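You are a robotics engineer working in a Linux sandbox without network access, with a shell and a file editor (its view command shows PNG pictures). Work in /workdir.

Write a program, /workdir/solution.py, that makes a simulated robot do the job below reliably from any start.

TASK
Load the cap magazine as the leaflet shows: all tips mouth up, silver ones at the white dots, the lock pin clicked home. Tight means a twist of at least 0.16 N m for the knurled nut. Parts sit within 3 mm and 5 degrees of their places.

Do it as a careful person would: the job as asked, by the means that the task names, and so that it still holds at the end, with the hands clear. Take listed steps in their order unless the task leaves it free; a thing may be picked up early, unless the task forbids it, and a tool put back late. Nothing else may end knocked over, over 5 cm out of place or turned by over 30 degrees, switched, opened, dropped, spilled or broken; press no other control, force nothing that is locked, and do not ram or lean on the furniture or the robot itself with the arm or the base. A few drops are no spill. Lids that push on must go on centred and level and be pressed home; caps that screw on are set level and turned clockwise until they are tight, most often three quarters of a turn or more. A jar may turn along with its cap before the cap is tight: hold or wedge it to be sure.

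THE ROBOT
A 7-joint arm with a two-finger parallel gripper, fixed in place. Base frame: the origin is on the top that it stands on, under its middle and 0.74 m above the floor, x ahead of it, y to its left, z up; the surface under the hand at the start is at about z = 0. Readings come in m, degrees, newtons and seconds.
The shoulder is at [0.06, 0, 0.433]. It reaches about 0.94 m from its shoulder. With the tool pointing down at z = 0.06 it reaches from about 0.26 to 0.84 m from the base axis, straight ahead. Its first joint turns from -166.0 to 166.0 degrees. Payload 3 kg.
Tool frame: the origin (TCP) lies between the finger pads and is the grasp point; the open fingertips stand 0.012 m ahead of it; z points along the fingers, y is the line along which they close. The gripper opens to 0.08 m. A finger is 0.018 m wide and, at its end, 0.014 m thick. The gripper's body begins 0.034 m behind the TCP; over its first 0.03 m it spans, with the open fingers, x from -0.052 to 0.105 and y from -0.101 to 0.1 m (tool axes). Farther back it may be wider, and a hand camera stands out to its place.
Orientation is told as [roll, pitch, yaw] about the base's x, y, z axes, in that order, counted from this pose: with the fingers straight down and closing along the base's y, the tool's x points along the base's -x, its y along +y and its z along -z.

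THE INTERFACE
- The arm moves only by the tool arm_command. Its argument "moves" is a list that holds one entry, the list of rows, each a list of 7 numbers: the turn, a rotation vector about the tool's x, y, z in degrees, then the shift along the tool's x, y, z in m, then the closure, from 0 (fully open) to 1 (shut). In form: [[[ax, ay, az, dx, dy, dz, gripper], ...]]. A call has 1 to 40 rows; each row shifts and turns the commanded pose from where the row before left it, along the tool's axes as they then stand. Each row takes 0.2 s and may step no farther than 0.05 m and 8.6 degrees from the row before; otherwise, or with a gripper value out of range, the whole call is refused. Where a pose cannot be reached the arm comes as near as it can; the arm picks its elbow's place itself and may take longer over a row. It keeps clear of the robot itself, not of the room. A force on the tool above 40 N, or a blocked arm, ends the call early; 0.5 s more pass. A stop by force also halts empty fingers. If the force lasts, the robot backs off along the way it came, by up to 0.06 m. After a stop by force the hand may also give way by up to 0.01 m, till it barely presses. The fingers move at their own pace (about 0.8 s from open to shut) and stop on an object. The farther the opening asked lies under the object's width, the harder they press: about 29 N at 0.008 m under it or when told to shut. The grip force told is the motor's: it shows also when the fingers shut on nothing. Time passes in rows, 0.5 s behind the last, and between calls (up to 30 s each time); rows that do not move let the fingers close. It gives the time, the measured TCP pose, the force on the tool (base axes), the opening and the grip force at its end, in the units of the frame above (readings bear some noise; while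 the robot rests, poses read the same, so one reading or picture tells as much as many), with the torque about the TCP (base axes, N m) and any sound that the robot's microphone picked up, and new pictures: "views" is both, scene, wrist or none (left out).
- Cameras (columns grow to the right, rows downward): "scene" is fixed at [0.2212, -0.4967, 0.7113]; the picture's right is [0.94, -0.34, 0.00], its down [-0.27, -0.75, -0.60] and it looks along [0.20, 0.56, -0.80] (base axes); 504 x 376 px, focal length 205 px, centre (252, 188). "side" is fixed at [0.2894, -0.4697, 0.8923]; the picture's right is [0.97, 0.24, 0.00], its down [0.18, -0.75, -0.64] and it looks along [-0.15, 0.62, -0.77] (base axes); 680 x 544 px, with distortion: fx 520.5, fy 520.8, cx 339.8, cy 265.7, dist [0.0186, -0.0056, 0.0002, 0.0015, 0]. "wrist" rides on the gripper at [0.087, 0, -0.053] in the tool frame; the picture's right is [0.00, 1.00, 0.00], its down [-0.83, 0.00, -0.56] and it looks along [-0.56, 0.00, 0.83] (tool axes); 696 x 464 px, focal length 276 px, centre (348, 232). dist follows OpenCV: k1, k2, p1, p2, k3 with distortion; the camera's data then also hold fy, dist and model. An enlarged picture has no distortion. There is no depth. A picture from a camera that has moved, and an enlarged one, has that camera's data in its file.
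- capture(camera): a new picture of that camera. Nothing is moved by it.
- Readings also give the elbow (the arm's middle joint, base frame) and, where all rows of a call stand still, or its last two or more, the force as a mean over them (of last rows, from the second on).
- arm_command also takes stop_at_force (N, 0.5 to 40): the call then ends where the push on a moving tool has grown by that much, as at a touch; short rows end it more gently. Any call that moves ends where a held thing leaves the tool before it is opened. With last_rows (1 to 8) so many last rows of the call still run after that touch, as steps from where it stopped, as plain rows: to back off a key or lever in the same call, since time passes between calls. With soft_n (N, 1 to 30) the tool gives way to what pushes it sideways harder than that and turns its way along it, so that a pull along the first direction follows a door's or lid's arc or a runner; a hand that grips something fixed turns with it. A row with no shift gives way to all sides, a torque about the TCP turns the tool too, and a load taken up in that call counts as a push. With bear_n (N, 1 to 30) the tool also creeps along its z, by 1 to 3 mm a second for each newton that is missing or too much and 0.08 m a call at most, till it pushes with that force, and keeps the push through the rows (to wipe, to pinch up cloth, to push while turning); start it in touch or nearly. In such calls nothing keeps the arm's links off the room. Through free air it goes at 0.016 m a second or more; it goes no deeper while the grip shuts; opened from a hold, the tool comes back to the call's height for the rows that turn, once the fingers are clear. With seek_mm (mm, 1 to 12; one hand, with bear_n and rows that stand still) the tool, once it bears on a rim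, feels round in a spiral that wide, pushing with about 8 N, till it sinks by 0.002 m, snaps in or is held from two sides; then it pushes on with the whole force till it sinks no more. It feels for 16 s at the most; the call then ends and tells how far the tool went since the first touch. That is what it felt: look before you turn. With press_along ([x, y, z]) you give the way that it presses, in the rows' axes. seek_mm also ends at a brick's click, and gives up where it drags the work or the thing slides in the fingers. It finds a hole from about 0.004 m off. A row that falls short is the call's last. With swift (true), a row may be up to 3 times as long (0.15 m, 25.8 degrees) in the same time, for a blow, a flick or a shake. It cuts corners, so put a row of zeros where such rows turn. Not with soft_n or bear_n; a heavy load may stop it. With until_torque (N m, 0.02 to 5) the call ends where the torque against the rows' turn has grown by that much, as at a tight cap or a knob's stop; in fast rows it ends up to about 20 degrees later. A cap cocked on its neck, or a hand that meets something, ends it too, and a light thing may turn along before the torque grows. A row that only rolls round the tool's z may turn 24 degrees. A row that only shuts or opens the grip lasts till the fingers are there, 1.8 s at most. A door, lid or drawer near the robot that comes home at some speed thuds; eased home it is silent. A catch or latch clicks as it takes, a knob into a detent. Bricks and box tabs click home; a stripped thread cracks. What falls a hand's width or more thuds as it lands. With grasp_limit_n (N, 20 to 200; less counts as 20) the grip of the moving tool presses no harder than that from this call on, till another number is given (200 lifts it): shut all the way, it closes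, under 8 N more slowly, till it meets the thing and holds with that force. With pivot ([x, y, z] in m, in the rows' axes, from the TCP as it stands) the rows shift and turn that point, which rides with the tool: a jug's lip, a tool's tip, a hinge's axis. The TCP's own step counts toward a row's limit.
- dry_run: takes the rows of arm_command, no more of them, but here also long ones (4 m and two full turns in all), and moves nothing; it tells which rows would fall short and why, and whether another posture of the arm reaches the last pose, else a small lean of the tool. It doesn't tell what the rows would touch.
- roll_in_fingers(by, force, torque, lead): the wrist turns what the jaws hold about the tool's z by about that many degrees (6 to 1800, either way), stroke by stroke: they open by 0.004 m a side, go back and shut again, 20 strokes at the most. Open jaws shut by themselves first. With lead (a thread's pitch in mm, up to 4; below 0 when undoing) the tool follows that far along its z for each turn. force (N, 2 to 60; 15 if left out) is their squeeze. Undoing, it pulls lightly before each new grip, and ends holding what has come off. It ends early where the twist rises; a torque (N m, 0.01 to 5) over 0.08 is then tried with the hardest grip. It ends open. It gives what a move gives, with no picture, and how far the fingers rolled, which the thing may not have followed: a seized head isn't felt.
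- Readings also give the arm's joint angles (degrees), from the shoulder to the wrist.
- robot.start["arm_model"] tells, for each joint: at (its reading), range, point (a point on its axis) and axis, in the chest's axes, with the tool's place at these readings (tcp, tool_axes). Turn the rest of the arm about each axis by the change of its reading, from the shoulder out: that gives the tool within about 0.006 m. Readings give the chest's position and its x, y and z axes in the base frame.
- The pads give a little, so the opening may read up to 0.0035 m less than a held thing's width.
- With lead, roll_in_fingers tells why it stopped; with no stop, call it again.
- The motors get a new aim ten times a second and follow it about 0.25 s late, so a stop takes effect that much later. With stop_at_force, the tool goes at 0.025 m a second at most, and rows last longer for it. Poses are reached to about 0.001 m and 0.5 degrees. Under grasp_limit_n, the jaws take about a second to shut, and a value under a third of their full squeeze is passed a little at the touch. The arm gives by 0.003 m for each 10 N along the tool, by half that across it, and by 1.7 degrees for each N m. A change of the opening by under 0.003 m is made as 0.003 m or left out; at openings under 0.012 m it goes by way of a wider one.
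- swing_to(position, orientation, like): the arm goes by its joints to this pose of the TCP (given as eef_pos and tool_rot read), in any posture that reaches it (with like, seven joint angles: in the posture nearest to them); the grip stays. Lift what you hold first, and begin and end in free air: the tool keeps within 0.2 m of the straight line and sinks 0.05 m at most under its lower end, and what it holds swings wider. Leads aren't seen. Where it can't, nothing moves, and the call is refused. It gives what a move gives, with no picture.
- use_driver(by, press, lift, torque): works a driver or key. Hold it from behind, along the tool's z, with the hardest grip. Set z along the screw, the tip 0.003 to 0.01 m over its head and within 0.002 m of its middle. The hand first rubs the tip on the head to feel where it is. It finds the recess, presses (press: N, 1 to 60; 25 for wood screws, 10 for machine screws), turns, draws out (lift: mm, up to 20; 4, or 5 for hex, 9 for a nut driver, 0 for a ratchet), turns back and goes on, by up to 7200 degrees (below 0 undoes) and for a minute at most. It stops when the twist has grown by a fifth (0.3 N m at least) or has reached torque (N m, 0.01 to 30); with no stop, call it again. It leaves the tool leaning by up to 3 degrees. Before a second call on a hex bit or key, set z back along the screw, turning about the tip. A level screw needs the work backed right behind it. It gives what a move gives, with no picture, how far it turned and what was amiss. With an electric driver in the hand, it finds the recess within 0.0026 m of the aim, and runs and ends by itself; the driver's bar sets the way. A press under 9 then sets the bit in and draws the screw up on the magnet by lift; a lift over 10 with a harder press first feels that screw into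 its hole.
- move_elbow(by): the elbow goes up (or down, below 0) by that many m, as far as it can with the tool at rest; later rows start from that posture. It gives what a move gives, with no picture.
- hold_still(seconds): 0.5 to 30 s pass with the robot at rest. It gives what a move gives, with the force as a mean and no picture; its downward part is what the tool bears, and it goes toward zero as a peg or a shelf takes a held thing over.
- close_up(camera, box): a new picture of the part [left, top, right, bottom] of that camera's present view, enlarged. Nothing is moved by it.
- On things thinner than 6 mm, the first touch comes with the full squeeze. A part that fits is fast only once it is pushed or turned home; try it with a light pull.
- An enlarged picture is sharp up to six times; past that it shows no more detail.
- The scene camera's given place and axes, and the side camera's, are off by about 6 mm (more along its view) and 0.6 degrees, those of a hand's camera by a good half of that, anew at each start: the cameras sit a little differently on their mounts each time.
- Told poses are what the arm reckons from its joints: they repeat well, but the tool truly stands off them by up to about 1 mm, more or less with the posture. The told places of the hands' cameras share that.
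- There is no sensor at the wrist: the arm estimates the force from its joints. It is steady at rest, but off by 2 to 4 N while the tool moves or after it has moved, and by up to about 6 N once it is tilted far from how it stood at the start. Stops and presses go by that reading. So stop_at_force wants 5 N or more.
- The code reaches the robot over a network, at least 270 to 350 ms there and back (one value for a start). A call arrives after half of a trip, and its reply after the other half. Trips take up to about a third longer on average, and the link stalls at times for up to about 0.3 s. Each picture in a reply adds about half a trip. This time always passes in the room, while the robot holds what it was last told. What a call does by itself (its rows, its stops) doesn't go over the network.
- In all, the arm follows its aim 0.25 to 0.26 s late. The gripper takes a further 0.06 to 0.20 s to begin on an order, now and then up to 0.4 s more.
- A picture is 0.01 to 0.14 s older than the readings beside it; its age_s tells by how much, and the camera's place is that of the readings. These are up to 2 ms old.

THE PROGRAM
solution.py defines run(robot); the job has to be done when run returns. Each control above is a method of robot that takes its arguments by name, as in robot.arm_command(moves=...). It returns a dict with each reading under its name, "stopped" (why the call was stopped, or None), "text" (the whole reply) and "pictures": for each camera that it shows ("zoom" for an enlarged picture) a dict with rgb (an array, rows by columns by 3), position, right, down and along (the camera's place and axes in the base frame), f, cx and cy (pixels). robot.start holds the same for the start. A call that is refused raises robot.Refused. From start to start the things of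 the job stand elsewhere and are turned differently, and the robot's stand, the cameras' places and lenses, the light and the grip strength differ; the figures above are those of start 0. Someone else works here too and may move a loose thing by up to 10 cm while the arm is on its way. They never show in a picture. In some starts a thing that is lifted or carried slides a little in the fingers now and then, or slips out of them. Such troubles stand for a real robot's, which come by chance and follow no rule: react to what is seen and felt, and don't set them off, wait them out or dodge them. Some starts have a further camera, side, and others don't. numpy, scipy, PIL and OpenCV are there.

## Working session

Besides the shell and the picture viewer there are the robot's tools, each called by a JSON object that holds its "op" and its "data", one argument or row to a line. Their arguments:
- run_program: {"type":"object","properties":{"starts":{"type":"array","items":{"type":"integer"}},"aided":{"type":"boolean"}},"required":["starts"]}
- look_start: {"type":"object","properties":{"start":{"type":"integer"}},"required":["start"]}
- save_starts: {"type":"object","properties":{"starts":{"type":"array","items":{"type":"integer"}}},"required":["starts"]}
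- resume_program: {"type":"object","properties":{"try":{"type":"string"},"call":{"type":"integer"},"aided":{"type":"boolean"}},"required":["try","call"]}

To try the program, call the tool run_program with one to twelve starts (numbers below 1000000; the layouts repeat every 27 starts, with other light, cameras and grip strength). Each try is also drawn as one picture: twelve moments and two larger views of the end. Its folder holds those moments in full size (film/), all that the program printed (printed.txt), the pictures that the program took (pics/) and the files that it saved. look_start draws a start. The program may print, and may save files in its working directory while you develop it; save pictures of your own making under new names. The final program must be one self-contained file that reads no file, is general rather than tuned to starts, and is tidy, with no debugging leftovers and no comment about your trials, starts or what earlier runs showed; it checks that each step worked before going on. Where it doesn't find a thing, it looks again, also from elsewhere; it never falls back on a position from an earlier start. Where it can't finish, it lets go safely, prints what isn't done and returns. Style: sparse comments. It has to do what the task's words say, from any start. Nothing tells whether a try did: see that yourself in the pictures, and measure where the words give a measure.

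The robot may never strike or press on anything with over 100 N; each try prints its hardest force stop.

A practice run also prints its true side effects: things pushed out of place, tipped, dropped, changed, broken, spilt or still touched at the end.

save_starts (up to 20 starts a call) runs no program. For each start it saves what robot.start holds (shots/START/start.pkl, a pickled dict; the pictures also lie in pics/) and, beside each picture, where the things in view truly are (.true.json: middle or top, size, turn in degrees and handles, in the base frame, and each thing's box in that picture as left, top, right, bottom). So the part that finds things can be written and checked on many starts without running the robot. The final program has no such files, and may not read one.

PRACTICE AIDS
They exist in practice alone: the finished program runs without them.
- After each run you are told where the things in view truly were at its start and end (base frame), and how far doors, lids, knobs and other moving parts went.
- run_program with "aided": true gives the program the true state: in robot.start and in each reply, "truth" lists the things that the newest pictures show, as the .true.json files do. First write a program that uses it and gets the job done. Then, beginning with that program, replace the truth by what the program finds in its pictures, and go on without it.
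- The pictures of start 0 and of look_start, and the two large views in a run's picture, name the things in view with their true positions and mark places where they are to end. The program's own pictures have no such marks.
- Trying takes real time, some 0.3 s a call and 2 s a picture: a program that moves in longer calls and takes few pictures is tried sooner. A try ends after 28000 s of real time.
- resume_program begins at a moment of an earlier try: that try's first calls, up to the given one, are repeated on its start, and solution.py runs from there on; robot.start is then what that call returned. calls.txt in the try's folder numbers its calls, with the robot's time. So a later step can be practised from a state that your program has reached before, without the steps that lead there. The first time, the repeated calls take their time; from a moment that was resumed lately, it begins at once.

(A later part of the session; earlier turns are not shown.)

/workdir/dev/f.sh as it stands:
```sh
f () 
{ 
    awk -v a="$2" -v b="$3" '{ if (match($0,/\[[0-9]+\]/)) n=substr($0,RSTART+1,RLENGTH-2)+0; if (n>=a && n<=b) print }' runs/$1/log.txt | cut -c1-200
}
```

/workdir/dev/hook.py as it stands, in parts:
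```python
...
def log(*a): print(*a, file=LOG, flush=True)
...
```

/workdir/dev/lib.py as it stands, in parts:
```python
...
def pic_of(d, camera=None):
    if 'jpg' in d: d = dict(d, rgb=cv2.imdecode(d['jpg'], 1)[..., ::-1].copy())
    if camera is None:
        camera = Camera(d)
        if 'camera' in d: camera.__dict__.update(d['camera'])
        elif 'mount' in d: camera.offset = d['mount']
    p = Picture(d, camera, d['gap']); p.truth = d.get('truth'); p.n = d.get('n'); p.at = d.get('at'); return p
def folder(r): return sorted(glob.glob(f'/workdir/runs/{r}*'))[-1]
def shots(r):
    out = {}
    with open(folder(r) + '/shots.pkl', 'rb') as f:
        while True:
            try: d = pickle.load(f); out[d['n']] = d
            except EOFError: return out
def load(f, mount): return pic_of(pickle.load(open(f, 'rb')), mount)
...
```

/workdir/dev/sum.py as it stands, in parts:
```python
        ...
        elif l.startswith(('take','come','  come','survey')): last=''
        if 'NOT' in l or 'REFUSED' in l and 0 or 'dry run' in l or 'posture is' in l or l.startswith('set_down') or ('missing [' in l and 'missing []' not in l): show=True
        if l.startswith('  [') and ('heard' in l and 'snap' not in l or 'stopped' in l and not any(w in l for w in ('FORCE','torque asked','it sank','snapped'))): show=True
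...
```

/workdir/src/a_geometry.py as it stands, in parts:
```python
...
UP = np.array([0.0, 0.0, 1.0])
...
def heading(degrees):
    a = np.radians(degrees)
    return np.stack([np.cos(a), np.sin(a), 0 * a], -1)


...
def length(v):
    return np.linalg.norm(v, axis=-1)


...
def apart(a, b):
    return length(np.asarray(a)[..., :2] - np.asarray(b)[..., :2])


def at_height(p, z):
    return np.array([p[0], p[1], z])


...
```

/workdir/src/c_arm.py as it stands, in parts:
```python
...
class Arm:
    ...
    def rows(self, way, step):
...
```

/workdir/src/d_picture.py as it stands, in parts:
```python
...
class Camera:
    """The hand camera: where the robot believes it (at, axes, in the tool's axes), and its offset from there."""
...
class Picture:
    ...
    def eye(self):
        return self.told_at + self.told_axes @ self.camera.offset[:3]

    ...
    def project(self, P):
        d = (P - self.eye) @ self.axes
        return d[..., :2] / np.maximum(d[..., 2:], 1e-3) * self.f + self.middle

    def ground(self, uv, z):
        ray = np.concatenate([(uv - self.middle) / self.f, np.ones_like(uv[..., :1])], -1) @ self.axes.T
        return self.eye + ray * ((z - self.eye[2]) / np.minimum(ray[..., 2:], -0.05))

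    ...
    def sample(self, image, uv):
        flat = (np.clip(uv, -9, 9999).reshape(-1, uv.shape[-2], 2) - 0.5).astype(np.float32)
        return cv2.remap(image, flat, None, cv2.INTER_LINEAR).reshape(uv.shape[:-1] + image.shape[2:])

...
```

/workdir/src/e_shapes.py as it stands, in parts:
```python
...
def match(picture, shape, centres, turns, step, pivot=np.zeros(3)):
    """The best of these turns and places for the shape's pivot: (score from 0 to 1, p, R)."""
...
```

```bash
cd /workdir; python3 dev/sum.py 030; python3 dev/chk.py 030 | cut -c1-400
```

```text
== 030_start5 layout 5 END real 440
   143 silver tip | posture is [ 15.   33.7  -3.6 148.3 133.    2.8  49. ]
   143 silver tip | TROUBLE in take[151]: the silver tip is no longer where it was
   143 silver tip | -> NOT SEEN
   143 silver tip | -> NOT SEEN
   143 silver tip | -> NOT SEEN
   143 silver tip | -> NOT SEEN
   143 silver tip | -> NOT SEEN
   143 silver tip | -> NOT SEEN
   143 silver tip | -> NOT SEEN
   143 silver tip | -> NOT SEEN
   143 silver tip | -> NOT SEEN
   196 silver tip | TROUBLE in take[201]: the arm was stopped on its way
   196 silver tip | -> NOT SEEN
   196 silver tip | -> NOT SEEN
   196 silver tip | -> NOT SEEN
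   196 silver tip | -> NOT SEEN
   196 silver tip | -> NOT SEEN
   196 silver tip | -> NOT SEEN
   196 silver tip | -> NOT SEEN
   196 silver tip | -> NOT SEEN
   196 silver tip | -> NOT SEEN
   242 silver tip | TROUBLE in take[247]: the arm was stopped on its way
   242 silver tip | -> NOT SEEN
   242 silver tip | -> NOT SEEN
   242 silver tip | -> NOT SEEN
   242 silver tip | -> NOT SEEN
   242 silver tip | -> NOT SEEN
   242 silver tip | -> NOT SEEN
   242 silver tip | -> NOT SEEN
   242 silver tip | -> NOT SEEN
   242 silver tip | -> NOT SEEN
   288 silver tip | TROUBLE in take[293]: the arm was stopped on its way
   288 silver tip | -> NOT SEEN
   288 silver tip | -> NOT SEEN
   288 silver tip | -> NOT SEEN
   288 silver tip | -> NOT SEEN
   288 silver tip | -> NOT SEEN
   288 silver tip | -> NOT SEEN
   288 silver tip | -> NOT SEEN
   288 silver tip | -> NOT SEEN
   288 silver tip | -> NOT SEEN
   335 silver tip | TROUBLE in take[340]: the arm was stopped on its way
   335 silver tip | -> NOT SEEN
   335 silver tip | -> NOT SEEN
   335 silver tip | -> NOT SEEN
   335 silver tip | -> NOT SEEN
   335 silver tip | -> NOT SEEN
   335 silver tip | -> NOT SEEN
   335 silver tip | -> NOT SEEN
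   335 silver tip | -> NOT SEEN
   335 silver tip | -> NOT SEEN
   381 silver tip | TROUBLE in take[386]: the arm was stopped on its way
   381 silver tip | -> NOT SEEN
   381 silver tip | -> NOT SEEN
   381 silver tip | -> NOT SEEN
   381 silver tip | -> NOT SEEN
   381 silver tip | -> NOT SEEN
   381 silver tip | -> NOT SEEN
   381 silver tip | -> NOT SEEN
   381 silver tip | -> NOT SEEN
   381 silver tip | -> NOT SEEN
   428 silver tip | TROUBLE in take[433]: the arm was stopped on its way
   428 silver tip | -> NOT SEEN
   428 silver tip | -> NOT SEEN
   428 silver tip | -> NOT SEEN
   428 silver tip | -> NOT SEEN
   428 silver tip | -> NOT SEEN
   428 silver tip | -> NOT SEEN
   428 silver tip | -> NOT SEEN
   428 silver tip | -> NOT SEEN
   428 silver tip | -> NOT SEEN
   474 silver tip | TROUBLE in take[479]: the arm was stopped on its way
   474 silver tip | -> NOT SEEN
   474 silver tip | -> NOT SEEN
   474 silver tip | -> NOT SEEN
   474 silver tip | -> NOT SEEN
   474 silver tip | -> NOT SEEN
   474 silver tip | -> NOT SEEN
   474 silver tip | -> NOT SEEN
   474 silver tip | -> NOT SEEN
   474 silver tip | -> NOT SEEN
   520 silver tip | TROUBLE in take[525]: the arm was stopped on its way
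   520 silver tip | -> NOT SEEN
   520 silver tip | -> NOT SEEN
   520 silver tip | -> NOT SEEN
   520 silver tip | -> NOT SEEN
   520 silver tip | -> NOT SEEN
   520 silver tip | -> NOT SEEN
   520 silver tip | -> NOT SEEN
   520 silver tip | -> NOT SEEN
   520 silver tip | -> NOT SEEN
   566 silver tip | TROUBLE in take[571]: the arm was stopped on its way
== 030_start15 layout 15 END real 574
   116 silver tip | hold[133] silver tip moved [-1.9, -0.0, 1.6] turned [0.  2.1 0. ] now [-1.2, 0.1, 15.0] q0.91/0.92 gap 14.4
   328 copper tip | posture is [  58.1   24.5   -9.9  160.8  -39.    -6.2 -162. ]
   359 copper tip | set_down[374] t587.7 real311 copper tip[259.9, 255.5, 26.0]
   359 copper tip | TROUBLE in install[392]: the copper tip needs another grip
== 030_start23 layout 23 END real 598
   115 silver tip | hold[127] silver tip moved [-0.2, -0.1, 0.2] turned [-0.   3.1 -0. ] now [4.0, -0.1, 13.3] q0.89/0.90 gap 14.8
   145 silver tip | hold[157] silver tip moved [-0.2, -0.1, 0.3] turned [-0.   3.2 -0. ] now [3.8, -0.1, 13.3] q0.88/0.87 gap 14.8
   177 silver tip | TROUBLE in take[184]: the silver tip is no longer where it was
   177 silver tip | -> NOT SEEN
   177 silver tip | -> NOT SEEN
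   177 silver tip | -> NOT SEEN
   177 silver tip | -> NOT SEEN
   177 silver tip | -> NOT SEEN
   177 silver tip | -> NOT SEEN
   177 silver tip | -> NOT SEEN
   177 silver tip | -> NOT SEEN
   366 copper tip | posture is [  23.2   36.4   -6.1  152.1 -135.6   -4.7  -46.6]
   395 copper tip | hold[407] copper tip moved [-3.8, -0.1, 3.8] turned [ 0.  10.7 -0. ] now [3.3, -0.1, 19.9] q0.77/0.92 gap 14.5
   395 copper tip | hold[413] copper tip moved [1.3, 0.1, -2.2] turned [ 0.   1.7 -0. ] now [4.5, 0.0, 17.7] q0.81/0.84 gap 14.5
   448 nut | hold[461] nut moved [-1.9, -0.1, 1.5] turned [-0.  -0.7  0. ] now [-1.6, -0.1, 8.5] q0.77/0.74 gap 29.3
   495 pin | set_down[507] t1096.7 real546 pin[580.5, 275.1, 55.0]
   495 pin | TROUBLE in install[521]: the pin needs another grip
== 030_start24 layout 24 END real 864
   119 silver tip | hold[136] silver tip moved [-2.0, -0.0, 1.0] turned [ 0.  -1.8  0. ] now [-1.8, -0.7, 15.6] q0.84/0.82 gap 14.8
   150 silver tip | TROUBLE in take[157]: the silver tip has shifted
   157 silver tip | hold[168] silver tip moved [-8.1, -0.2, 5.9] turned [ 0.  -3.6  0. ] now [-8.1, -0.2, 20.2] q0.67/0.78 gap 14.8
   157 silver tip | hold[174] silver tip moved [4.6, -0.3, -2.8] turned [-0.   1.4 -0. ] now [-3.5, -0.5, 17.5] q0.76/0.56 gap 14.8
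   188 silver tip | TROUBLE in take[195]: the silver tip has shifted
   195 silver tip | hold[206] silver tip moved [-0.7, -0.1, 1.2] turned [0.  3.2 0. ] now [-0.6, -0.1, 15.5] q0.75/0.69 gap 14.8
   195 silver tip | hold[212] silver tip moved [-1.7, -0.3, 2.9] turned [ 0.  -2.5 -0. ] now [-2.3, -0.4, 18.4] q0.61/0.88 gap 14.3
   273 copper tip | hold[285] copper tip moved [-0.7, -0.1, 1.2] turned [-0.   4.4 -0. ] now [-0.7, -0.1, 15.2] q0.73/0.70 gap 14.8
   273 copper tip | [289] t448.6 [239.9, 496.9, 134.3] F [-0.6, -0.6, -0.1] gap 0.0 heard: thud | stopped: the held thing left the tool; the commanded pose is now the measured one
   273 copper tip | posture is [ 97.1  32.1 -23.5 128.5  20.8  24.4  47.5]
   273 copper tip | TROUBLE in install[289]: the arm was stopped on its way
   273 copper tip | -> NOT SEEN
   273 copper tip | -> NOT SEEN
   273 copper tip | -> NOT SEEN
   273 copper tip | -> NOT SEEN
   273 copper tip | -> NOT SEEN
   336 copper tip | set_down[349] t514.1 real292 copper tip[262.1, 444.9, 26.0]
   336 copper tip | TROUBLE in install[367]: the copper tip needs another grip
   367 copper tip | set_down[379] t589.4 real370 copper tip[262.1, 444.9, 26.0]
   367 copper tip | TROUBLE in install[397]: the copper tip needs another grip
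   397 copper tip | set_down[409] t660.5 real434 copper tip[262.1, 444.9, 26.0]
   397 copper tip | TROUBLE in install[426]: the copper tip needs another grip
   397 copper tip | -> NOT SEEN
   397 copper tip | -> NOT SEEN
   397 copper tip | -> NOT SEEN
   397 copper tip | -> NOT SEEN
   397 copper tip | -> NOT SEEN
   460 copper tip | hold[472] copper tip moved [-1.7, -0.5, 1.3] turned [-0.   1.6  0. ] now [-1.3, -0.5, 15.7] q0.85/0.83 gap 14.8
   460 copper tip | set_down[472] t772.6 real533 copper tip[262.1, 444.9, 26.0]
   460 copper tip | TROUBLE in install[485]: the copper tip needs another grip
   485 copper tip | hold[497] copper tip moved [-1.9, -0.4, 1.4] turned [-0.  2.  0.] now [-1.5, -0.4, 15.9] q0.89/0.89 gap 14.8
   485 copper tip | set_down[497] t835.6 real589 copper tip[262.1, 444.9, 26.0]
   485 copper tip | TROUBLE in install[515]: the copper tip needs another grip
   515 copper tip | set_down[527] t900.0 real638 copper tip[262.1, 444.9, 26.0]
   515 copper tip | TROUBLE in install[545]: the copper tip needs another grip
   545 copper tip | set_down[557] t965.3 real689 copper tip[262.1, 444.9, 26.0]
   545 copper tip | TROUBLE in install[570]: the copper tip needs another grip
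   545 copper tip | -> NOT SEEN
   545 copper tip | -> NOT SEEN
   545 copper tip | -> NOT SEEN
   545 copper tip | -> NOT SEEN
   545 copper tip | -> NOT SEEN
   607 copper tip | set_down[619] t1065.0 real766 copper tip[262.1, 444.9, 26.0]
   607 copper tip | TROUBLE in install[637]: the copper tip needs another grip
   637 copper tip | set_down[649] t1133.2 real822 copper tip[262.1, 444.9, 26.0]
   637 copper tip | TROUBLE in install[667]: the copper tip needs another grip
15 mount [2.6, -1.2, 0.5, 0.4, -0.2, -0.1] drum [0.275 0.3  ] -89.9 wall 0.1 0.453 err 0.7/1.1 [] extra [] blocks 3
23 mount [-0.5, 7.4, -2.4, 0.2, -0.1, -0.0] drum [0.5   0.275] -0.2 wall 0.0 0.44 err 1.2/2.3 [] extra [] blocks 3
24 mount [1.4, -4.1, -2.8, -0.5, -0.1, 0.2] drum [0.274 0.399] -90.1 wall 0.5 0.443 err 2.7/4.0 ['wheel e3.0 y0.2 tilt0', 'copper tip e2.7 y0.0 tilt0', 'copper tip e2.9 y0.0 tilt0', 'copper tip e3.4 y0.0 tilt0', 'copper tip e3.1 y0.0 tilt0', 'copper tip e2.9 y0.0 tilt0', 'copper tip e3.3 y0.0 tilt0', 'silver tip e4.0 y0.0 tilt0', 'silver tip e3.0 y0.0 tilt0', 'nut e3.3 y0.0 tilt0'] extra [] blocks
5 mount [2.4, 3.4, 1.6, 0.2, -0.3, -0.1] drum [0.274 0.299] -89.8 wall -0.3 0.446 err 0.8/2.4 [] extra [('leaflet', [0.46, 0.259])] blocks 3
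```

```bash
cd /workdir && sed -i "s/if 'NOT' in l or/if 'NOT MADE' in l or/" dev/sum.py; . dev/f.sh; f 030_start5 196 201 | tail -9 | cut -c1-330; sed -n 197,203p runs/030_start5/calls.txt; grep -n "^  \[20[01]\]" runs/030_start5/log.txt | cut -c1-400; f 030_start24 0 20 | cut -c1-150;  f 030_start24 273 289; f 030_start24 336 350 | tail -8
```

```text
  swing split 1
  swing split 1
  REFUSED swing_to it found no way there; nothing moved
  swing split 0
  swing split 0
  REFUSED swing_to it found no way there; nothing moved
  [201] t291.9 [189.3, -18.6, 106.4] F [2.0, 1.8, -1.9] gap 30.0 out of reach, approached as far as the arm can: row 6 (row 6: the arm would meet the robot's body; short by 0.015 m and 4.0 degrees)
  TROUBLE in take[201]: the arm was stopped on its way
  TROUBLE in install[201]: the arm was stopped on its way
197 282.5 s arm_command
198 285.4 s swing_to
199 287.6 s swing_to
200 289.5 s swing_to
201 291.9 s arm_command
202 293.3 s hold_still
203 294.7 s arm_command
291:  [201] t291.9 [189.3, -18.6, 106.4] F [2.0, 1.8, -1.9] gap 30.0 out of reach, approached as far as the arm can: row 6 (row 6: the arm would meet the robot's body; short by 0.015 m and 4.0 degrees)
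look_round[0] t0.0 real0
  fit[5] drum up q0.86 [273.1, 401.0, 0.0] yaw-89.6 tint [-0.77  3.14  0.09] | lock pin d149.1 yaw25.0 tilt90 z0.0
find_wall[5] t5.3 real3 
  -> [ 0.7309 -1.9954  0.    ] 0.4 0.718
find_wall[8] t9.7 real4 
  -> [ 0.7324 -1.9954  0.    ] 0.4 0.720
find_leaflet[8] t9.7 real4 
  -> 1.07 [553.0, 338.6, 0.0] -79.6
find_leaflet[8] t9.7 real5 
  -> 1.03 [553.0, 335.6, 0.0] -79.6
calibrate[8] t9.7 real5
install[273] t417.4 real231 copper tip[262.3, 445.0, 26.0]
take[273] t417.4 real236 copper tip[56.5, 730.5, 0.0] 
  come[274] to [56.5, 730.5, 27.1] yaw-100 tilt0 cost15 way [0.0, 0.0, 50.0] q [  91.   59.   -0.   76.    1.   45. -170.]
  fit[278] copper tip up q0.83 [56.0, 732.5, 0.0] yaw0.0 tint [-0.54  2.2  -0.06] | copper tip d2.0 yaw163.0 tilt0 z0.0
  hold[285] copper tip moved [-0.7, -0.1, 1.2] turned [-0.   4.4 -0. ] now [-0.7, -0.1, 15.2] q0.73/0.70 gap 14.8
  come[285] to [260.9, 446.0, 54.9] yaw-30 tilt-4 cost35 way [0.0, 0.0, 50.0] q [100.  29. -29. 136.  27.  21.  79.]
  [289] t448.6 [239.9, 496.9, 134.3] F [-0.6, -0.6, -0.1] gap 0.0 heard: thud | stopped: the held thing left the tool; the commanded pose is now the measured one
  posture is [ 97.1  32.1 -23.5 128.5  20.8  24.4  47.5]
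  TROUBLE in install[289]: the arm was stopped on its way
  -> nothing
  missing [] loose 13 offset [ 1.35 -4.05 -2.82 -0.5  -0.13  0.24] at [86.8, -0.1, -53.3]
install[336] t486.8 real278 copper tip[262.1, 444.9, 26.0]
take[336] t486.8 real284 copper tip[141.7, 744.0, 0.0] 
  come[337] to [141.7, 744.0, 27.1] yaw80 tilt0 cost18 way [0.0, 0.0, 50.0] q [83. 62.  0. 69. -1. 49.  4.]
  fit[342] copper tip up q0.91 [141.5, 744.5, 0.0] yaw0.0 tint [-0.58  2.45 -0.07] | copper tip d2.9 yaw90.0 tilt0 z0.0
  hold[349] copper tip moved [-0.7, -0.5, 0.6] turned [-0.   0.3  0. ] now [-0.8, -0.5, 14.9] q0.91/0.82 gap 14.8
set_down[349] t514.1 real292 copper tip[262.1, 444.9, 26.0]
```

```bash
cd /workdir && . dev/f.sh; f 030_start24 290 308 | cut -c1-170 | grep -v "^seated\|NOT SEEN"; cat > tmp/t4.py <<'E'
exec(open('/workdir/dev/lib.py').read())
import re
r=sys.argv[1]; S=shots(r); rows=[]
for l in open(folder(r)+'/log.txt'):
    m=re.match(r'  fit\[(\d+)\] (tip|silver tip|copper tip|wheel|nut) up q([\d.]+) \[([-\d.]+), ([-\d.]+), ([-\d.]+)\].* d([\d.]+) yaw',l)
    if not m or float(m[3])<.7 or float(m[7])>6: continue
    n=int(m[1]); p=np.array([float(m[i]) for i in (4,5,6)])/1000; d=S[n]
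    t=min(d['truth'],key=lambda t:apart(np.array(t['centre']),p)); top=0.02 if 'tip' in m[2] else 0.013
    cam=Camera(dict(f=1,rgb=np.zeros((2,2,3)))); cam.__dict__.update(d['camera']); dd=dict(d,rgb=np.zeros((4,4,3))); pic=Picture(dd,cam,0)
    rows.append((pic,cam,pic.project(p+top*UP),at_height(t['centre'],p[2]+top),n))
x0=rows[0][1].offset.copy()
def res(x):
    out=[]
    for pic,cam,uv,P,n in rows:
        cam.offset=x[:6]; out.append((pic.ground(uv[None],P[2]+x[8])[0]-P)[:2]-x[6:8])
    return np.array(out)
print('own',(x0*[1000,1000,1000,57.3,57.3,57.3]).round(2),'rms',(res(np.r_[x0,0,0,0])**2).mean()**.5*1000,'mean',res(np.r_[x0,0,0,0]).mean(0)*1000)
for free in (0,1):
    x=least_squares(lambda x:np.r_[res(x).ravel()*1000,x[6:8]*1000*(1 if free else 100),x[8]*1e5],np.r_[x0,0,0,0],x_scale=.001).x
    print('true',(x*[1000,1000,1000,57.3,57.3,57.3,1000,1000,1000]).round(2),'rms',(res(x)**2).mean()**.5*1000,len(rows))
E
for s in 24 23 15; do python3 tmp/t4.py 030_start$s; done
```

```text
inspect[290] t449.9 real246
  fit[293] wheel up q0.89 [272.5, 400.0, 26.0] yaw-93.7 tint [-0.64  0.47 -0.02] | pocket wheel d2.5 yaw-94.0 tilt0 z0.026
  fit[294] tip up q0.74 [284.9, 354.4, 26.0] yaw0.0 tint [ 0.16  0.41 -0.01] | silver tip d2.2 yaw108.0 tilt0 z0.026
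  -> [284.9, 354.4, 26.0] yaw0.0
  fit[295] tip up q0.83 [312.2, 425.6, 26.0] yaw0.0 tint [ 0.27  0.43 -0.02] | silver tip d1.8 yaw133.0 tilt0 z0.026
  -> [312.2, 425.6, 26.0] yaw0.0
  fit[296] tip up q0.87 [289.4, 444.1, 26.0] yaw0.0 tint [ 0.43  0.44 -0.02] | silver tip d2.6 yaw-30.0 tilt0 z0.026
  -> [289.4, 444.1, 26.0] yaw0.0
  fit[297] tip up q0.81 [225.6, 402.5, 26.0] yaw0.0 tint [ 0.44  0.46 -0.02] | silver tip d2.5 yaw-22.0 tilt0 z0.026
  -> [225.6, 402.5, 26.0] yaw0.0
  fit[298] tip up q0.88 [308.7, 370.0, 26.0] yaw0.0 tint [-0.18  1.84 -0.03] | copper tip d2.3 yaw46.0 tilt0 z0.026
  -> [308.7, 370.0, 26.0] yaw0.0
  fit[299] tip up q0.87 [319.2, 396.9, 26.0] yaw0.0 tint [-0.27  2.   -0.05] | copper tip d1.8 yaw-116.0 tilt0 z0.026
  -> [319.2, 396.9, 26.0] yaw0.0
  fit[300] tip up q0.63 [261.2, 443.5, 26.0] yaw0.0 tint [-0.79  3.01  0.07] | silver tip d30.8 yaw-30.0 tilt0 z0.026
  fit[301] tip up q0.69 [237.8, 428.6, 26.0] yaw0.0 tint [-1.19  3.08  0.02] | silver tip d28.4 yaw-22.0 tilt0 z0.026
  fit[302] tip up q0.66 [234.3, 375.9, 26.0] yaw0.0 tint [-1.07  3.03  0.02] | silver tip d26.8 yaw-22.0 tilt0 z0.026
  fit[303] tip up q0.64 [255.7, 358.2, 26.0] yaw0.0 tint [-0.59  2.8   0.03] | silver tip d31.6 yaw108.0 tilt0 z0.026
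  fit[304] cover up q0.43 [273.3, 400.3, 51.0] yaw-93.9 tint [-0.76  0.49 -0.03] | pocket wheel d1.8 yaw-94.0 tilt0 z0.026
  -> [273.3, 400.3, 51.0] yaw-93.9
  fit[305] nut up q0.18 [274.3, 399.8, 69.0] yaw-90.1 tint [-0.82  0.55 -0.08] | pocket wheel d0.7 yaw-94.0 tilt0 z0.026
survey[305] real256
scan[307] t465.0 real258
identify[308] t465.0 real258 [277.0, 717.1, 12.0] 
own [ 1.35 -4.05 -2.82 -0.5  -0.13  0.24] rms 1.836178565428205 mean [-1.2259 -1.319 ]
true [-0.07 -3.18 -1.96 -0.59  0.3   0.33 -0.   -0.    0.  ] rms 0.9645102308906731 58
true [ 0.21 -2.92 -2.32 -0.46  0.25  0.31 -0.88 -0.16 -0.  ] rms 0.8421631074309078 58
own [-0.47  7.43 -2.44  0.24 -0.13 -0.04] rms 0.7823178871761555 mean [0.8106 0.1021]
true [-0.57  7.64 -2.82  0.31  0.03 -0.21  0.    0.    0.  ] rms 0.4075227495847866 47
true [-0.6   7.72 -2.5   0.31 -0.02 -0.22  0.5   0.1   0.  ] rms 0.31364386756435697 47
own [ 2.62 -1.21  0.53  0.4  -0.22 -0.08] rms 0.4581060042294961 mean [-0.2361  0.1056]
true [ 2.64 -1.32  0.53  0.37 -0.28 -0.06 -0.   -0.    0.  ] rms 0.3935171761725501 36
true [ 2.81 -1.19  0.35  0.42 -0.3  -0.06 -0.3  -0.08  0.  ] rms 0.3534383408122784 36
```

```bash
cd /workdir && for k in 0 15 23 24 5; do ls shots/$k/pics | tr '\n' ' '; python3 -c "
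import json;d=json.load(open('shots/$k/pics/000_wrist.json'));print({k:v for k,v in d.items() if k not in ('position','right','down','along')})"; done; cat >> tmp/t4.py <<'E'
if len(sys.argv)>2:
    e=res(x)*1000
    for (pic,cam,uv,P,n),v in zip(rows,e): print(n,P.round(3),'eye',pic.eye.round(3),'uv',((uv-pic.middle)/pic.f).round(2),v.round(1))
E
python3 tmp/t4.py 030_start24 1 | head -40;  python3 -c "
exec(open('/workdir/dev/lib.py').read())
print([n for n in shots('030_start24') if n<40])"
```

```text
000_scene.json 000_scene.png 000_scene.true.json 000_side.json 000_side.png 000_side.true.json 000_wrist.json 000_wrist.png 000_wrist.true.json {'f': 275.9, 'cx': 348.0, 'cy': 232.0, 'age_s': 0.04}
000_scene.json 000_scene.png 000_scene.true.json 000_side.json 000_side.png 000_side.true.json 000_wrist.json 000_wrist.png 000_wrist.true.json {'f': 275.9, 'cx': 348.0, 'cy': 232.0, 'age_s': 0.108}
000_scene.json 000_scene.png 000_scene.true.json 000_side.json 000_side.png 000_side.true.json 000_wrist.json 000_wrist.png 000_wrist.true.json {'f': 275.9, 'cx': 348.0, 'cy': 232.0, 'age_s': 0.026}
000_scene.json 000_scene.png 000_scene.true.json 000_side.json 000_side.png 000_side.true.json 000_wrist.json 000_wrist.png 000_wrist.true.json {'f': 275.9, 'cx': 348.0, 'cy': 232.0, 'age_s': 0.054}
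000_scene.json 000_scene.png 000_scene.true.json 000_side.json 000_side.png 000_side.true.json 000_wrist.json 000_wrist.png 000_wrist.true.json {'f': 275.9, 'cx': 348.0, 'cy': 232.0, 'age_s': 0.092}
own [ 1.35 -4.05 -2.82 -0.5  -0.13  0.24] rms 1.836178565428205 mean [-1.2259 -1.319 ]
true [-0.07 -3.18 -1.96 -0.59  0.3   0.33 -0.   -0.    0.  ] rms 0.9645102308906731 58
true [ 0.21 -2.92 -2.32 -0.46  0.25  0.31 -0.88 -0.16 -0.  ] rms 0.8421631074309078 58
35 [0.221 0.562 0.013] eye [0.141 0.66  0.461] uv [-0.39 -0.19] [-0.3  0.2]
39 [0.383 0.551 0.013] eye [0.141 0.66  0.461] uv [-0.37  0.14] [ 0.2 -0.5]
40 [0.463 0.611 0.02 ] eye [0.141 0.66  0.461] uv [-0.23  0.28] [-0.3  0.1]
41 [0.346 0.632 0.02 ] eye [0.141 0.66  0.461] uv [-0.2   0.07] [-0.7 -0.3]
43 [0.212 0.787 0.02 ] eye [0.141 0.66  0.461] uv [ 0.13 -0.22] [-0.2 -0.5]
44 [0.059 0.596 0.02 ] eye [0.141 0.66  0.461] uv [-0.35 -0.64] [-0.4  0.7]
45 [0.144 0.746 0.02 ] eye [0.141 0.66  0.461] uv [ 0.04 -0.39] [-0.7  0.1]
46 [0.058 0.733 0.02 ] eye [0.141 0.66  0.461] uv [ 0.01 -0.62] [ 0.2 -0.6]
55 [0.365 0.144 0.02 ] eye [0.211 0.399 0.472] uv [-0.54  0.11] [0.8 0.8]
56 [0.436 0.083 0.02 ] eye [0.211 0.399 0.472] uv [-0.65  0.25] [0.4 0.9]
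57 [0.26  0.008 0.02 ] eye [0.211 0.399 0.472] uv [-0.88 -0.11] [-0.1  0.9]
61 [0.24  0.1   0.024] eye [0.21  0.099 0.472] uv [ 0.   -0.15] [1.2 2.7]
66 [0.221 0.562 0.013] eye [0.187 0.475 0.111] uv [-0.01  0.16] [0.3 0.2]
90 [0.275 0.4   0.039] eye [0.338 0.335 0.171] uv [-0.02  0.01] [-0.8  0.4]
96 [0.365 0.144 0.02 ] eye [0.364 0.051 0.111] uv [-0.02  0.19] [ 1.2 -0.1]
118 [0.287 0.355 0.046] eye [0.318 0.269 0.144] uv [-0.01  0.15] [0.8 0.3]
124 [0.436 0.083 0.02 ] eye [ 0.419 -0.009  0.111] uv [-0.01  0.2 ] [0.7 0.5]
149 [0.314 0.425 0.046] eye [0.401 0.44  0.145] uv [-0.02  0.15] [-0.9  0.7]
156 [0.24  0.1   0.024] eye [0.317 0.146 0.115] uv [0.01 0.16] [3.2 0.8]
161 [0.24  0.1   0.024] eye [0.322 0.146 0.115] uv [-0.01  0.18] [3.4 0.7]
187 [0.291 0.445 0.046] eye [0.291 0.534 0.153] uv [-0.01  0.13] [-0.1 -1.2]
199 [0.26  0.008 0.02 ] eye [0.321 0.076 0.111] uv [-0.01  0.19] [ 2.9 -1.4]
219 [0.275 0.4   0.039] eye [0.318 0.384 0.144] uv [-0.08 -0.2 ] [-0.6  0.2]
220 [0.228 0.401 0.046] eye [0.318 0.384 0.144] uv [-0.01  0.14] [-0.4  0.1]
226 [0.059 0.596 0.02 ] eye [0.141 0.625 0.111] uv [-0.02  0.17] [-1.6  0.5]
245 [0.275 0.4   0.039] eye [0.4   0.37  0.144] uv [-0.2   0.28] [-0.9  0.1]
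246 [0.311 0.37  0.046] eye [0.4   0.37  0.144] uv [-0.01  0.14] [-0.7  0.4]
252 [0.346 0.632 0.02 ] eye [0.428 0.66  0.111] uv [-0.03  0.18] [-2.2  0.5]
272 [0.321 0.397 0.046] eye [0.321 0.486 0.144] uv [-0.01  0.14] [ 0.5 -0.7]
278 [0.058 0.733 0.02 ] eye [0.072 0.82  0.11 ] uv [-0.01  0.18] [-1.7 -1.6]
293 [0.275 0.4   0.039] eye [0.27  0.4   0.253] uv [ 0.   -0.21] [-0.6  0.4]
294 [0.287 0.354 0.046] eye [0.27  0.4   0.253] uv [-0.22 -0.14] [-0.2  0.9]
295 [0.314 0.426 0.046] eye [0.27  0.4   0.253] uv [ 0.12 -0.02] [ 0.1 -0. ]
296 [0.292 0.444 0.046] eye [0.27  0.4   0.253] uv [ 0.22 -0.13] [-0.7  0.5]
297 [0.228 0.402 0.046] eye [0.27  0.4   0.253] uv [ 0.01 -0.46] [-0.4  0.9]
298 [0.311 0.37  0.046] eye [0.27  0.4   0.253] uv [-0.14 -0.03] [-0.4  0.5]
299 [0.321 0.397 0.046] eye [0.27  0.4   0.253] uv [-0.01  0.02] [0.1 0.3]
[4, 5, 8, 9, 12, 15, 18, 22, 28, 31, 34, 35, 36, 37, 38, 39]
```

```bash
cd /workdir && cat > tmp/t5.py <<'E'
exec(open('/workdir/dev/lib.py').read())
import re
for r in sys.argv[1:]:
    S=shots(r); first=True
    for l in open(folder(r)+'/log.txt'):
        if l.startswith('take'): first=True
        m=re.match(r'  hold\[(\d+)\] (.*) moved (\[.*?\]) turned (\[.*?\]) now (\[.*?\])',l)
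        if not m or 'tip' not in m[2] and m[2]!='nut': continue
        d=S[int(m[1])]; t=min(d['truth'],key=lambda t:length(np.array(t['centre'])-d['arm_p']))
        true=(np.array(t['centre'])-d['arm_p'])@d['arm_R']*1000
        now=np.array(eval(m[5])); mv=np.array(eval(m[3]))
        print(r[4:],m[1],m[2][:3],'F' if first else ' ','tooltilt%3.0f'%np.degrees(np.arcsin(d['arm_R'][2,0])),'moved',mv,m[4].split()[-2 if m[4].split()[-1]!=']' else -3],'now',now,'true',true.round(1),'tilt',t['tilt']); first=False
E
python3 tmp/t5.py 030_start24 030_start23 | cut -c1-150 | awk 'NR<=26 || /start23/' | head -48
```

```text
start24 103 sil F tooltilt  0 moved [-0.3 -0.7  0.6] 0.2 now [-0.1 -0.7 14.8] true [-0.9  0.2 15.8] tilt 2
start24 108 sil   tooltilt  0 moved [-0.2 -0.   0.1] -0.3 now [-0.3 -0.7 14.9] true [-1.7 -0.6 15.5] tilt 2
start24 131 sil F tooltilt  0 moved [ 0.4 -0.6  0.5] 0.7 now [ 0.2 -0.6 14.6] true [-1.5  0.1 16.2] tilt 2
start24 136 sil   tooltilt -0 moved [-2. -0.  1.] -1.8 now [-1.8 -0.7 15.6] true [-0.8 -0.6 15.4] tilt 2
start24 168 sil F tooltilt -0 moved [-8.1 -0.2  5.9] -3.6 now [-8.1 -0.2 20.2] true [-3.6 -0.7 16. ] tilt 1
start24 174 sil   tooltilt  4 moved [ 4.6 -0.3 -2.8] 1.4 now [-3.5 -0.5 17.5] true [-1.  -0.3 16.7] tilt 5
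start24 206 sil F tooltilt  0 moved [-0.7 -0.1  1.2] 3.2 now [-0.6 -0.1 15.5] true [-2.  -3.2 16.3] tilt 0
start24 212 sil   tooltilt -3 moved [-1.7 -0.3  2.9] -2.5 now [-2.3 -0.4 18.4] true [-1.1  0.2 17.7] tilt 3
start24 233 cop F tooltilt -0 moved [ 0.6 -0.4  0.6] -0.3 now [ 0.4 -0.4 15.3] true [ 0.3 -0.1 15.9] tilt 0
start24 238 cop   tooltilt  0 moved [ 0.3 -0.1  1.5] 0.3 now [ 0.7 -0.5 16.8] true [ 0.3 -0.2 17.6] tilt 1
start24 259 cop F tooltilt  0 moved [ 0.6 -0.4  0.8] -0.5 now [ 0.6 -0.4 15. ] true [ 1.2  0.2 16. ] tilt 0
start24 264 cop   tooltilt  0 moved [-0.6 -0.   0.5] 0.3 now [-0.1 -0.5 15.5] true [ 0.3 -0.3 15.8] tilt 0
start24 285 cop F tooltilt -0 moved [-0.7 -0.1  1.2] 4.4 now [-0.7 -0.1 15.2] true [ 1.4  1.5 15.2] tilt 2
start24 349 cop F tooltilt -0 moved [-0.7 -0.5  0.6] 0.3 now [-0.8 -0.5 14.9] true [-2.5 -1.8 16. ] tilt 0
start24 351 cop   tooltilt -0 moved [-0.  -0.1  0. ] -0.1 now [-0.8 -0.5 14.9] true [-2.5 -1.9 16. ] tilt 0
start24 356 cop   tooltilt -0 moved [-0.3  0.   0.3] 0.6 now [-1.1 -0.5 15.1] true [-1.6 -1.1 15.6] tilt 0
start24 379 cop F tooltilt  0 moved [-0.9 -0.4  0.8] 0.8 now [-0.9 -0.4 14.9] true [-1.  -1.1 15.5] tilt 0
start24 381 cop   tooltilt  0 moved [-0.1 -0.   0.1] 0.1 now [-1.  -0.4 15. ] true [-1.  -1.1 15.5] tilt 0
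start24 386 cop   tooltilt -1 moved [ 0.1 -0.  -0.1] -0.1 now [-0.9 -0.4 14.9] true [-1.8 -0.8 15.5] tilt 1
start24 409 cop F tooltilt  0 moved [-1.1 -0.4  0.9] 0.9 now [-0.8 -0.4 15. ] true [-1.4 -1.6 15. ] tilt 0
start24 411 cop   tooltilt  0 moved [-0.4 -0.   0.2] -0.1 now [-1.2 -0.4 15.2] true [-1.4 -1.6 15. ] tilt 0
start24 416 cop   tooltilt -1 moved [ 0.1 -0.  -0.1] 0. now [-1.1 -0.5 15.2] true [-1.8 -1.3 15.4] tilt 1
start24 472 cop F tooltilt  0 moved [-1.7 -0.5  1.3] 1.6 now [-1.3 -0.5 15.7] true [-2.  -1.2 15.8] tilt 0
start24 474 cop   tooltilt  0 moved [-0.2 -0.   0.2] 0.3 now [-1.6 -0.5 15.9] true [-2.  -1.2 15.8] tilt 0
start24 479 cop   tooltilt -2 moved [-0.1  0.   0.1] 0.4 now [-1.7 -0.5 16. ] true [-1.9 -0.5 15.7] tilt 2
start24 497 cop F tooltilt  0 moved [-1.9 -0.4  1.4] 2. now [-1.5 -0.4 15.9] true [-1.7 -0.8 16.2] tilt 0
start23 101 sil F tooltilt  0 moved [-0.4 -0.1  0.1] 0.8 now [-0.6 -0.1 14.6] true [-0.1 -0.  15.9] tilt 0
start23 106 sil   tooltilt -1 moved [-0.  -0.  -0.1] -0.5 now [-0.6 -0.1 14.5] true [ 0.   0.6 15.4] tilt 1
start23 127 sil F tooltilt-24 moved [-0.2 -0.1  0.2] 3.1 now [ 4.  -0.1 13.3] true [ 5.2 -0.3 13.9] tilt 0
start23 132 sil   tooltilt-27 moved [ 0.1 -0.  -0. ] 0.3 now [ 4.2 -0.1 13.3] true [ 5.4 -0.3 14.3] tilt 3
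start23 157 sil F tooltilt-24 moved [-0.2 -0.1  0.3] 3.2 now [ 3.8 -0.1 13.3] true [ 5.2  0.  14.3] tilt 0
start23 163 sil   tooltilt-28 moved [ 0.1 -0.  -0.1] 0.2 now [ 4.  -0.1 13.3] true [ 5.   0.2 14.2] tilt 3
start23 239 sil F tooltilt-29 moved [ 0.1 -0.3 -0.6] 2.2 now [ 5.8 -0.3 13. ] true [ 6.1  0.  14.9] tilt 2
start23 244 sil   tooltilt-31 moved [-0.3  0.   0.4] 1. now [ 5.5 -0.3 13.4] true [ 6.2  0.5 14.6] tilt 3
start23 266 cop F tooltilt -0 moved [-1.2 -0.1  0.7] 0.7 now [-1.  -0.1 14.5] true [-0.2 -0.3 15.9] tilt 0
start23 271 cop   tooltilt -1 moved [ 0.7  0.  -0.8] -0.7 now [-0.2 -0.1 13.7] true [-0.6 -0.3 15.5] tilt 1
start23 292 cop F tooltilt -0 moved [-0.   0.2 -0.4] 0.6 now [ 0.2  0.2 13.9] true [ 0.1  0.5 16.2] tilt 1
start23 297 cop   tooltilt -1 moved [-0.4 -0.1  0.6] 0.6 now [-0.2  0.  14.6] true [-0.4  0.4 15.7] tilt 1
start23 318 cop F tooltilt  0 moved [-1.1 -0.1  0.3] 0.5 now [-1.2 -0.1 14.7] true [-0.9  0.5 16. ] tilt 1
start23 324 cop   tooltilt -0 moved [ 0.7  0.1 -0.7] -0.4 now [-0.6  0.1 14. ] true [-0.8  0.4 15.9] tilt 1
start23 346 cop F tooltilt  0 moved [-1.1 -0.   0.6] 0.5 now [-0.9 -0.  14.9] true [-0.2  0.1 16.4] tilt 0
start23 352 cop   tooltilt -0 moved [-0.7  0.   0.7] 2.3 now [-1.6  0.  15.6] true [-0.1 -0.2 15.4] tilt 1
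start23 379 cop F tooltilt-12 moved [ 0.2 -0.  -1. ] 0.2 now [ 2.5 -0.  12.8] true [ 1.1  0.4 15.5] tilt 0
start23 386 cop   tooltilt-12 moved [-1.2  0.1  1.3] 1.8 now [ 1.3  0.1 14.1] true [ 1.3 -0.1 15.8] tilt 0
start23 407 cop F tooltilt-29 moved [-3.8 -0.1  3.8] 10.7 now [ 3.3 -0.1 19.9] true [ 6.3  0.2 17.9] tilt 0
start23 413 cop   tooltilt-40 moved [ 1.3  0.1 -2.2] 1.7 now [ 4.5  0.  17.7] true [ 6.7  0.4 17.5] tilt 11
start23 461 nut F tooltilt  0 moved [-1.9 -0.1  1.5] -0.7 now [-1.6 -0.1  8.5] true [0.1 0.1 9.7] tilt 0
start23 466 nut   tooltilt  1 moved [ 1. -0. -1.] 2.1 now [-0.6 -0.1  7.4] true [-0.  -0.1  9.8] tilt 1
```

```bash
cd /workdir && grep -h -A2 "^seated.*pin" runs/030*/log.txt runs/027*/log.txt | cut -c1-150 | grep fit; cat > tmp/t6.py <<'E'
exec(open('/workdir/dev/lib.py').read())
import re
out={}
for r in sys.argv[1:]:
    S=shots(r)
    for l in open(folder(r)+'/log.txt'):
        m=re.match(r'  fit\[(\d+)\] tip up q([\d.]+) \[([-\d.]+), ([-\d.]+), 26.0\].*\| (.*) d([\d.]+) yaw',l)
        if not m: continue
        pic=pic_of(S[int(m[1])]); p=np.array([float(m[3]),float(m[4]),26])/1000
        c=p+0.0228*UP+np.multiply.outer([0.0071,0.0095],heading(np.arange(0,360,10)))
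        rim,ar=np.median(pic.sample(pic.colours,pic.project(c)),1)
        out.setdefault(m[5] if float(m[6])<6 and 'tip' in m[5] else 'none',[]).append([float(m[2]),*rim,rim[0]-ar[0]])
for k,v in out.items(): print(k,len(v)); print(np.percentile(v,(0,5,50,95,100),0).round(2))
E
python3 tmp/t6.py 030_start5 030_start15 030_start23 030_start24
```

```text
  fit[527] pin up q0.92 [274.9, 219.5, 55.0] yaw-89.9 tint [-0.64  1.51 -0.49] | lock pin d0.5 yaw-12.0 tilt1 z0.035
  fit[551] pin up q0.85 [581.3, 275.3, 55.0] yaw-0.2 tint [-0.84  1.46 -0.51] | lock pin d1.4 yaw-33.0 tilt0 z0.035
  fit[474] pin up q0.96 [491.6, 103.4, 55.0] yaw-135.2 tint [-0.9   1.39 -0.47] | lock pin d0.7 yaw-56.0 tilt1 z0.035
silver tip 23
[[ 0.71 -0.13  0.38 -0.07  0.61]
 [ 0.73 -0.05  0.39 -0.07  0.71]
 [ 0.83  0.35  0.46 -0.02  0.98]
 [ 0.9   0.65  0.54  0.02  1.14]
 [ 0.92  0.75  0.56  0.03  1.2 ]]
none 91
[[ 0.57 -1.65  2.17 -0.27 -0.8 ]
 [ 0.59 -1.6   2.31 -0.26 -0.77]
 [ 0.62 -1.22  2.48 -0.14 -0.53]
 [ 0.65 -1.04  2.79 -0.05 -0.35]
 [ 0.69 -0.85  2.88  0.01 -0.34]]
copper tip 16
[[ 0.68 -0.37  0.8  -0.09  0.2 ]
 [ 0.7  -0.32  0.8  -0.08  0.37]
 [ 0.88  0.    1.37 -0.03  0.76]
 [ 0.93  0.56  1.47  0.05  0.94]
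 [ 0.95  0.61  1.52  0.06  1.04]]
```

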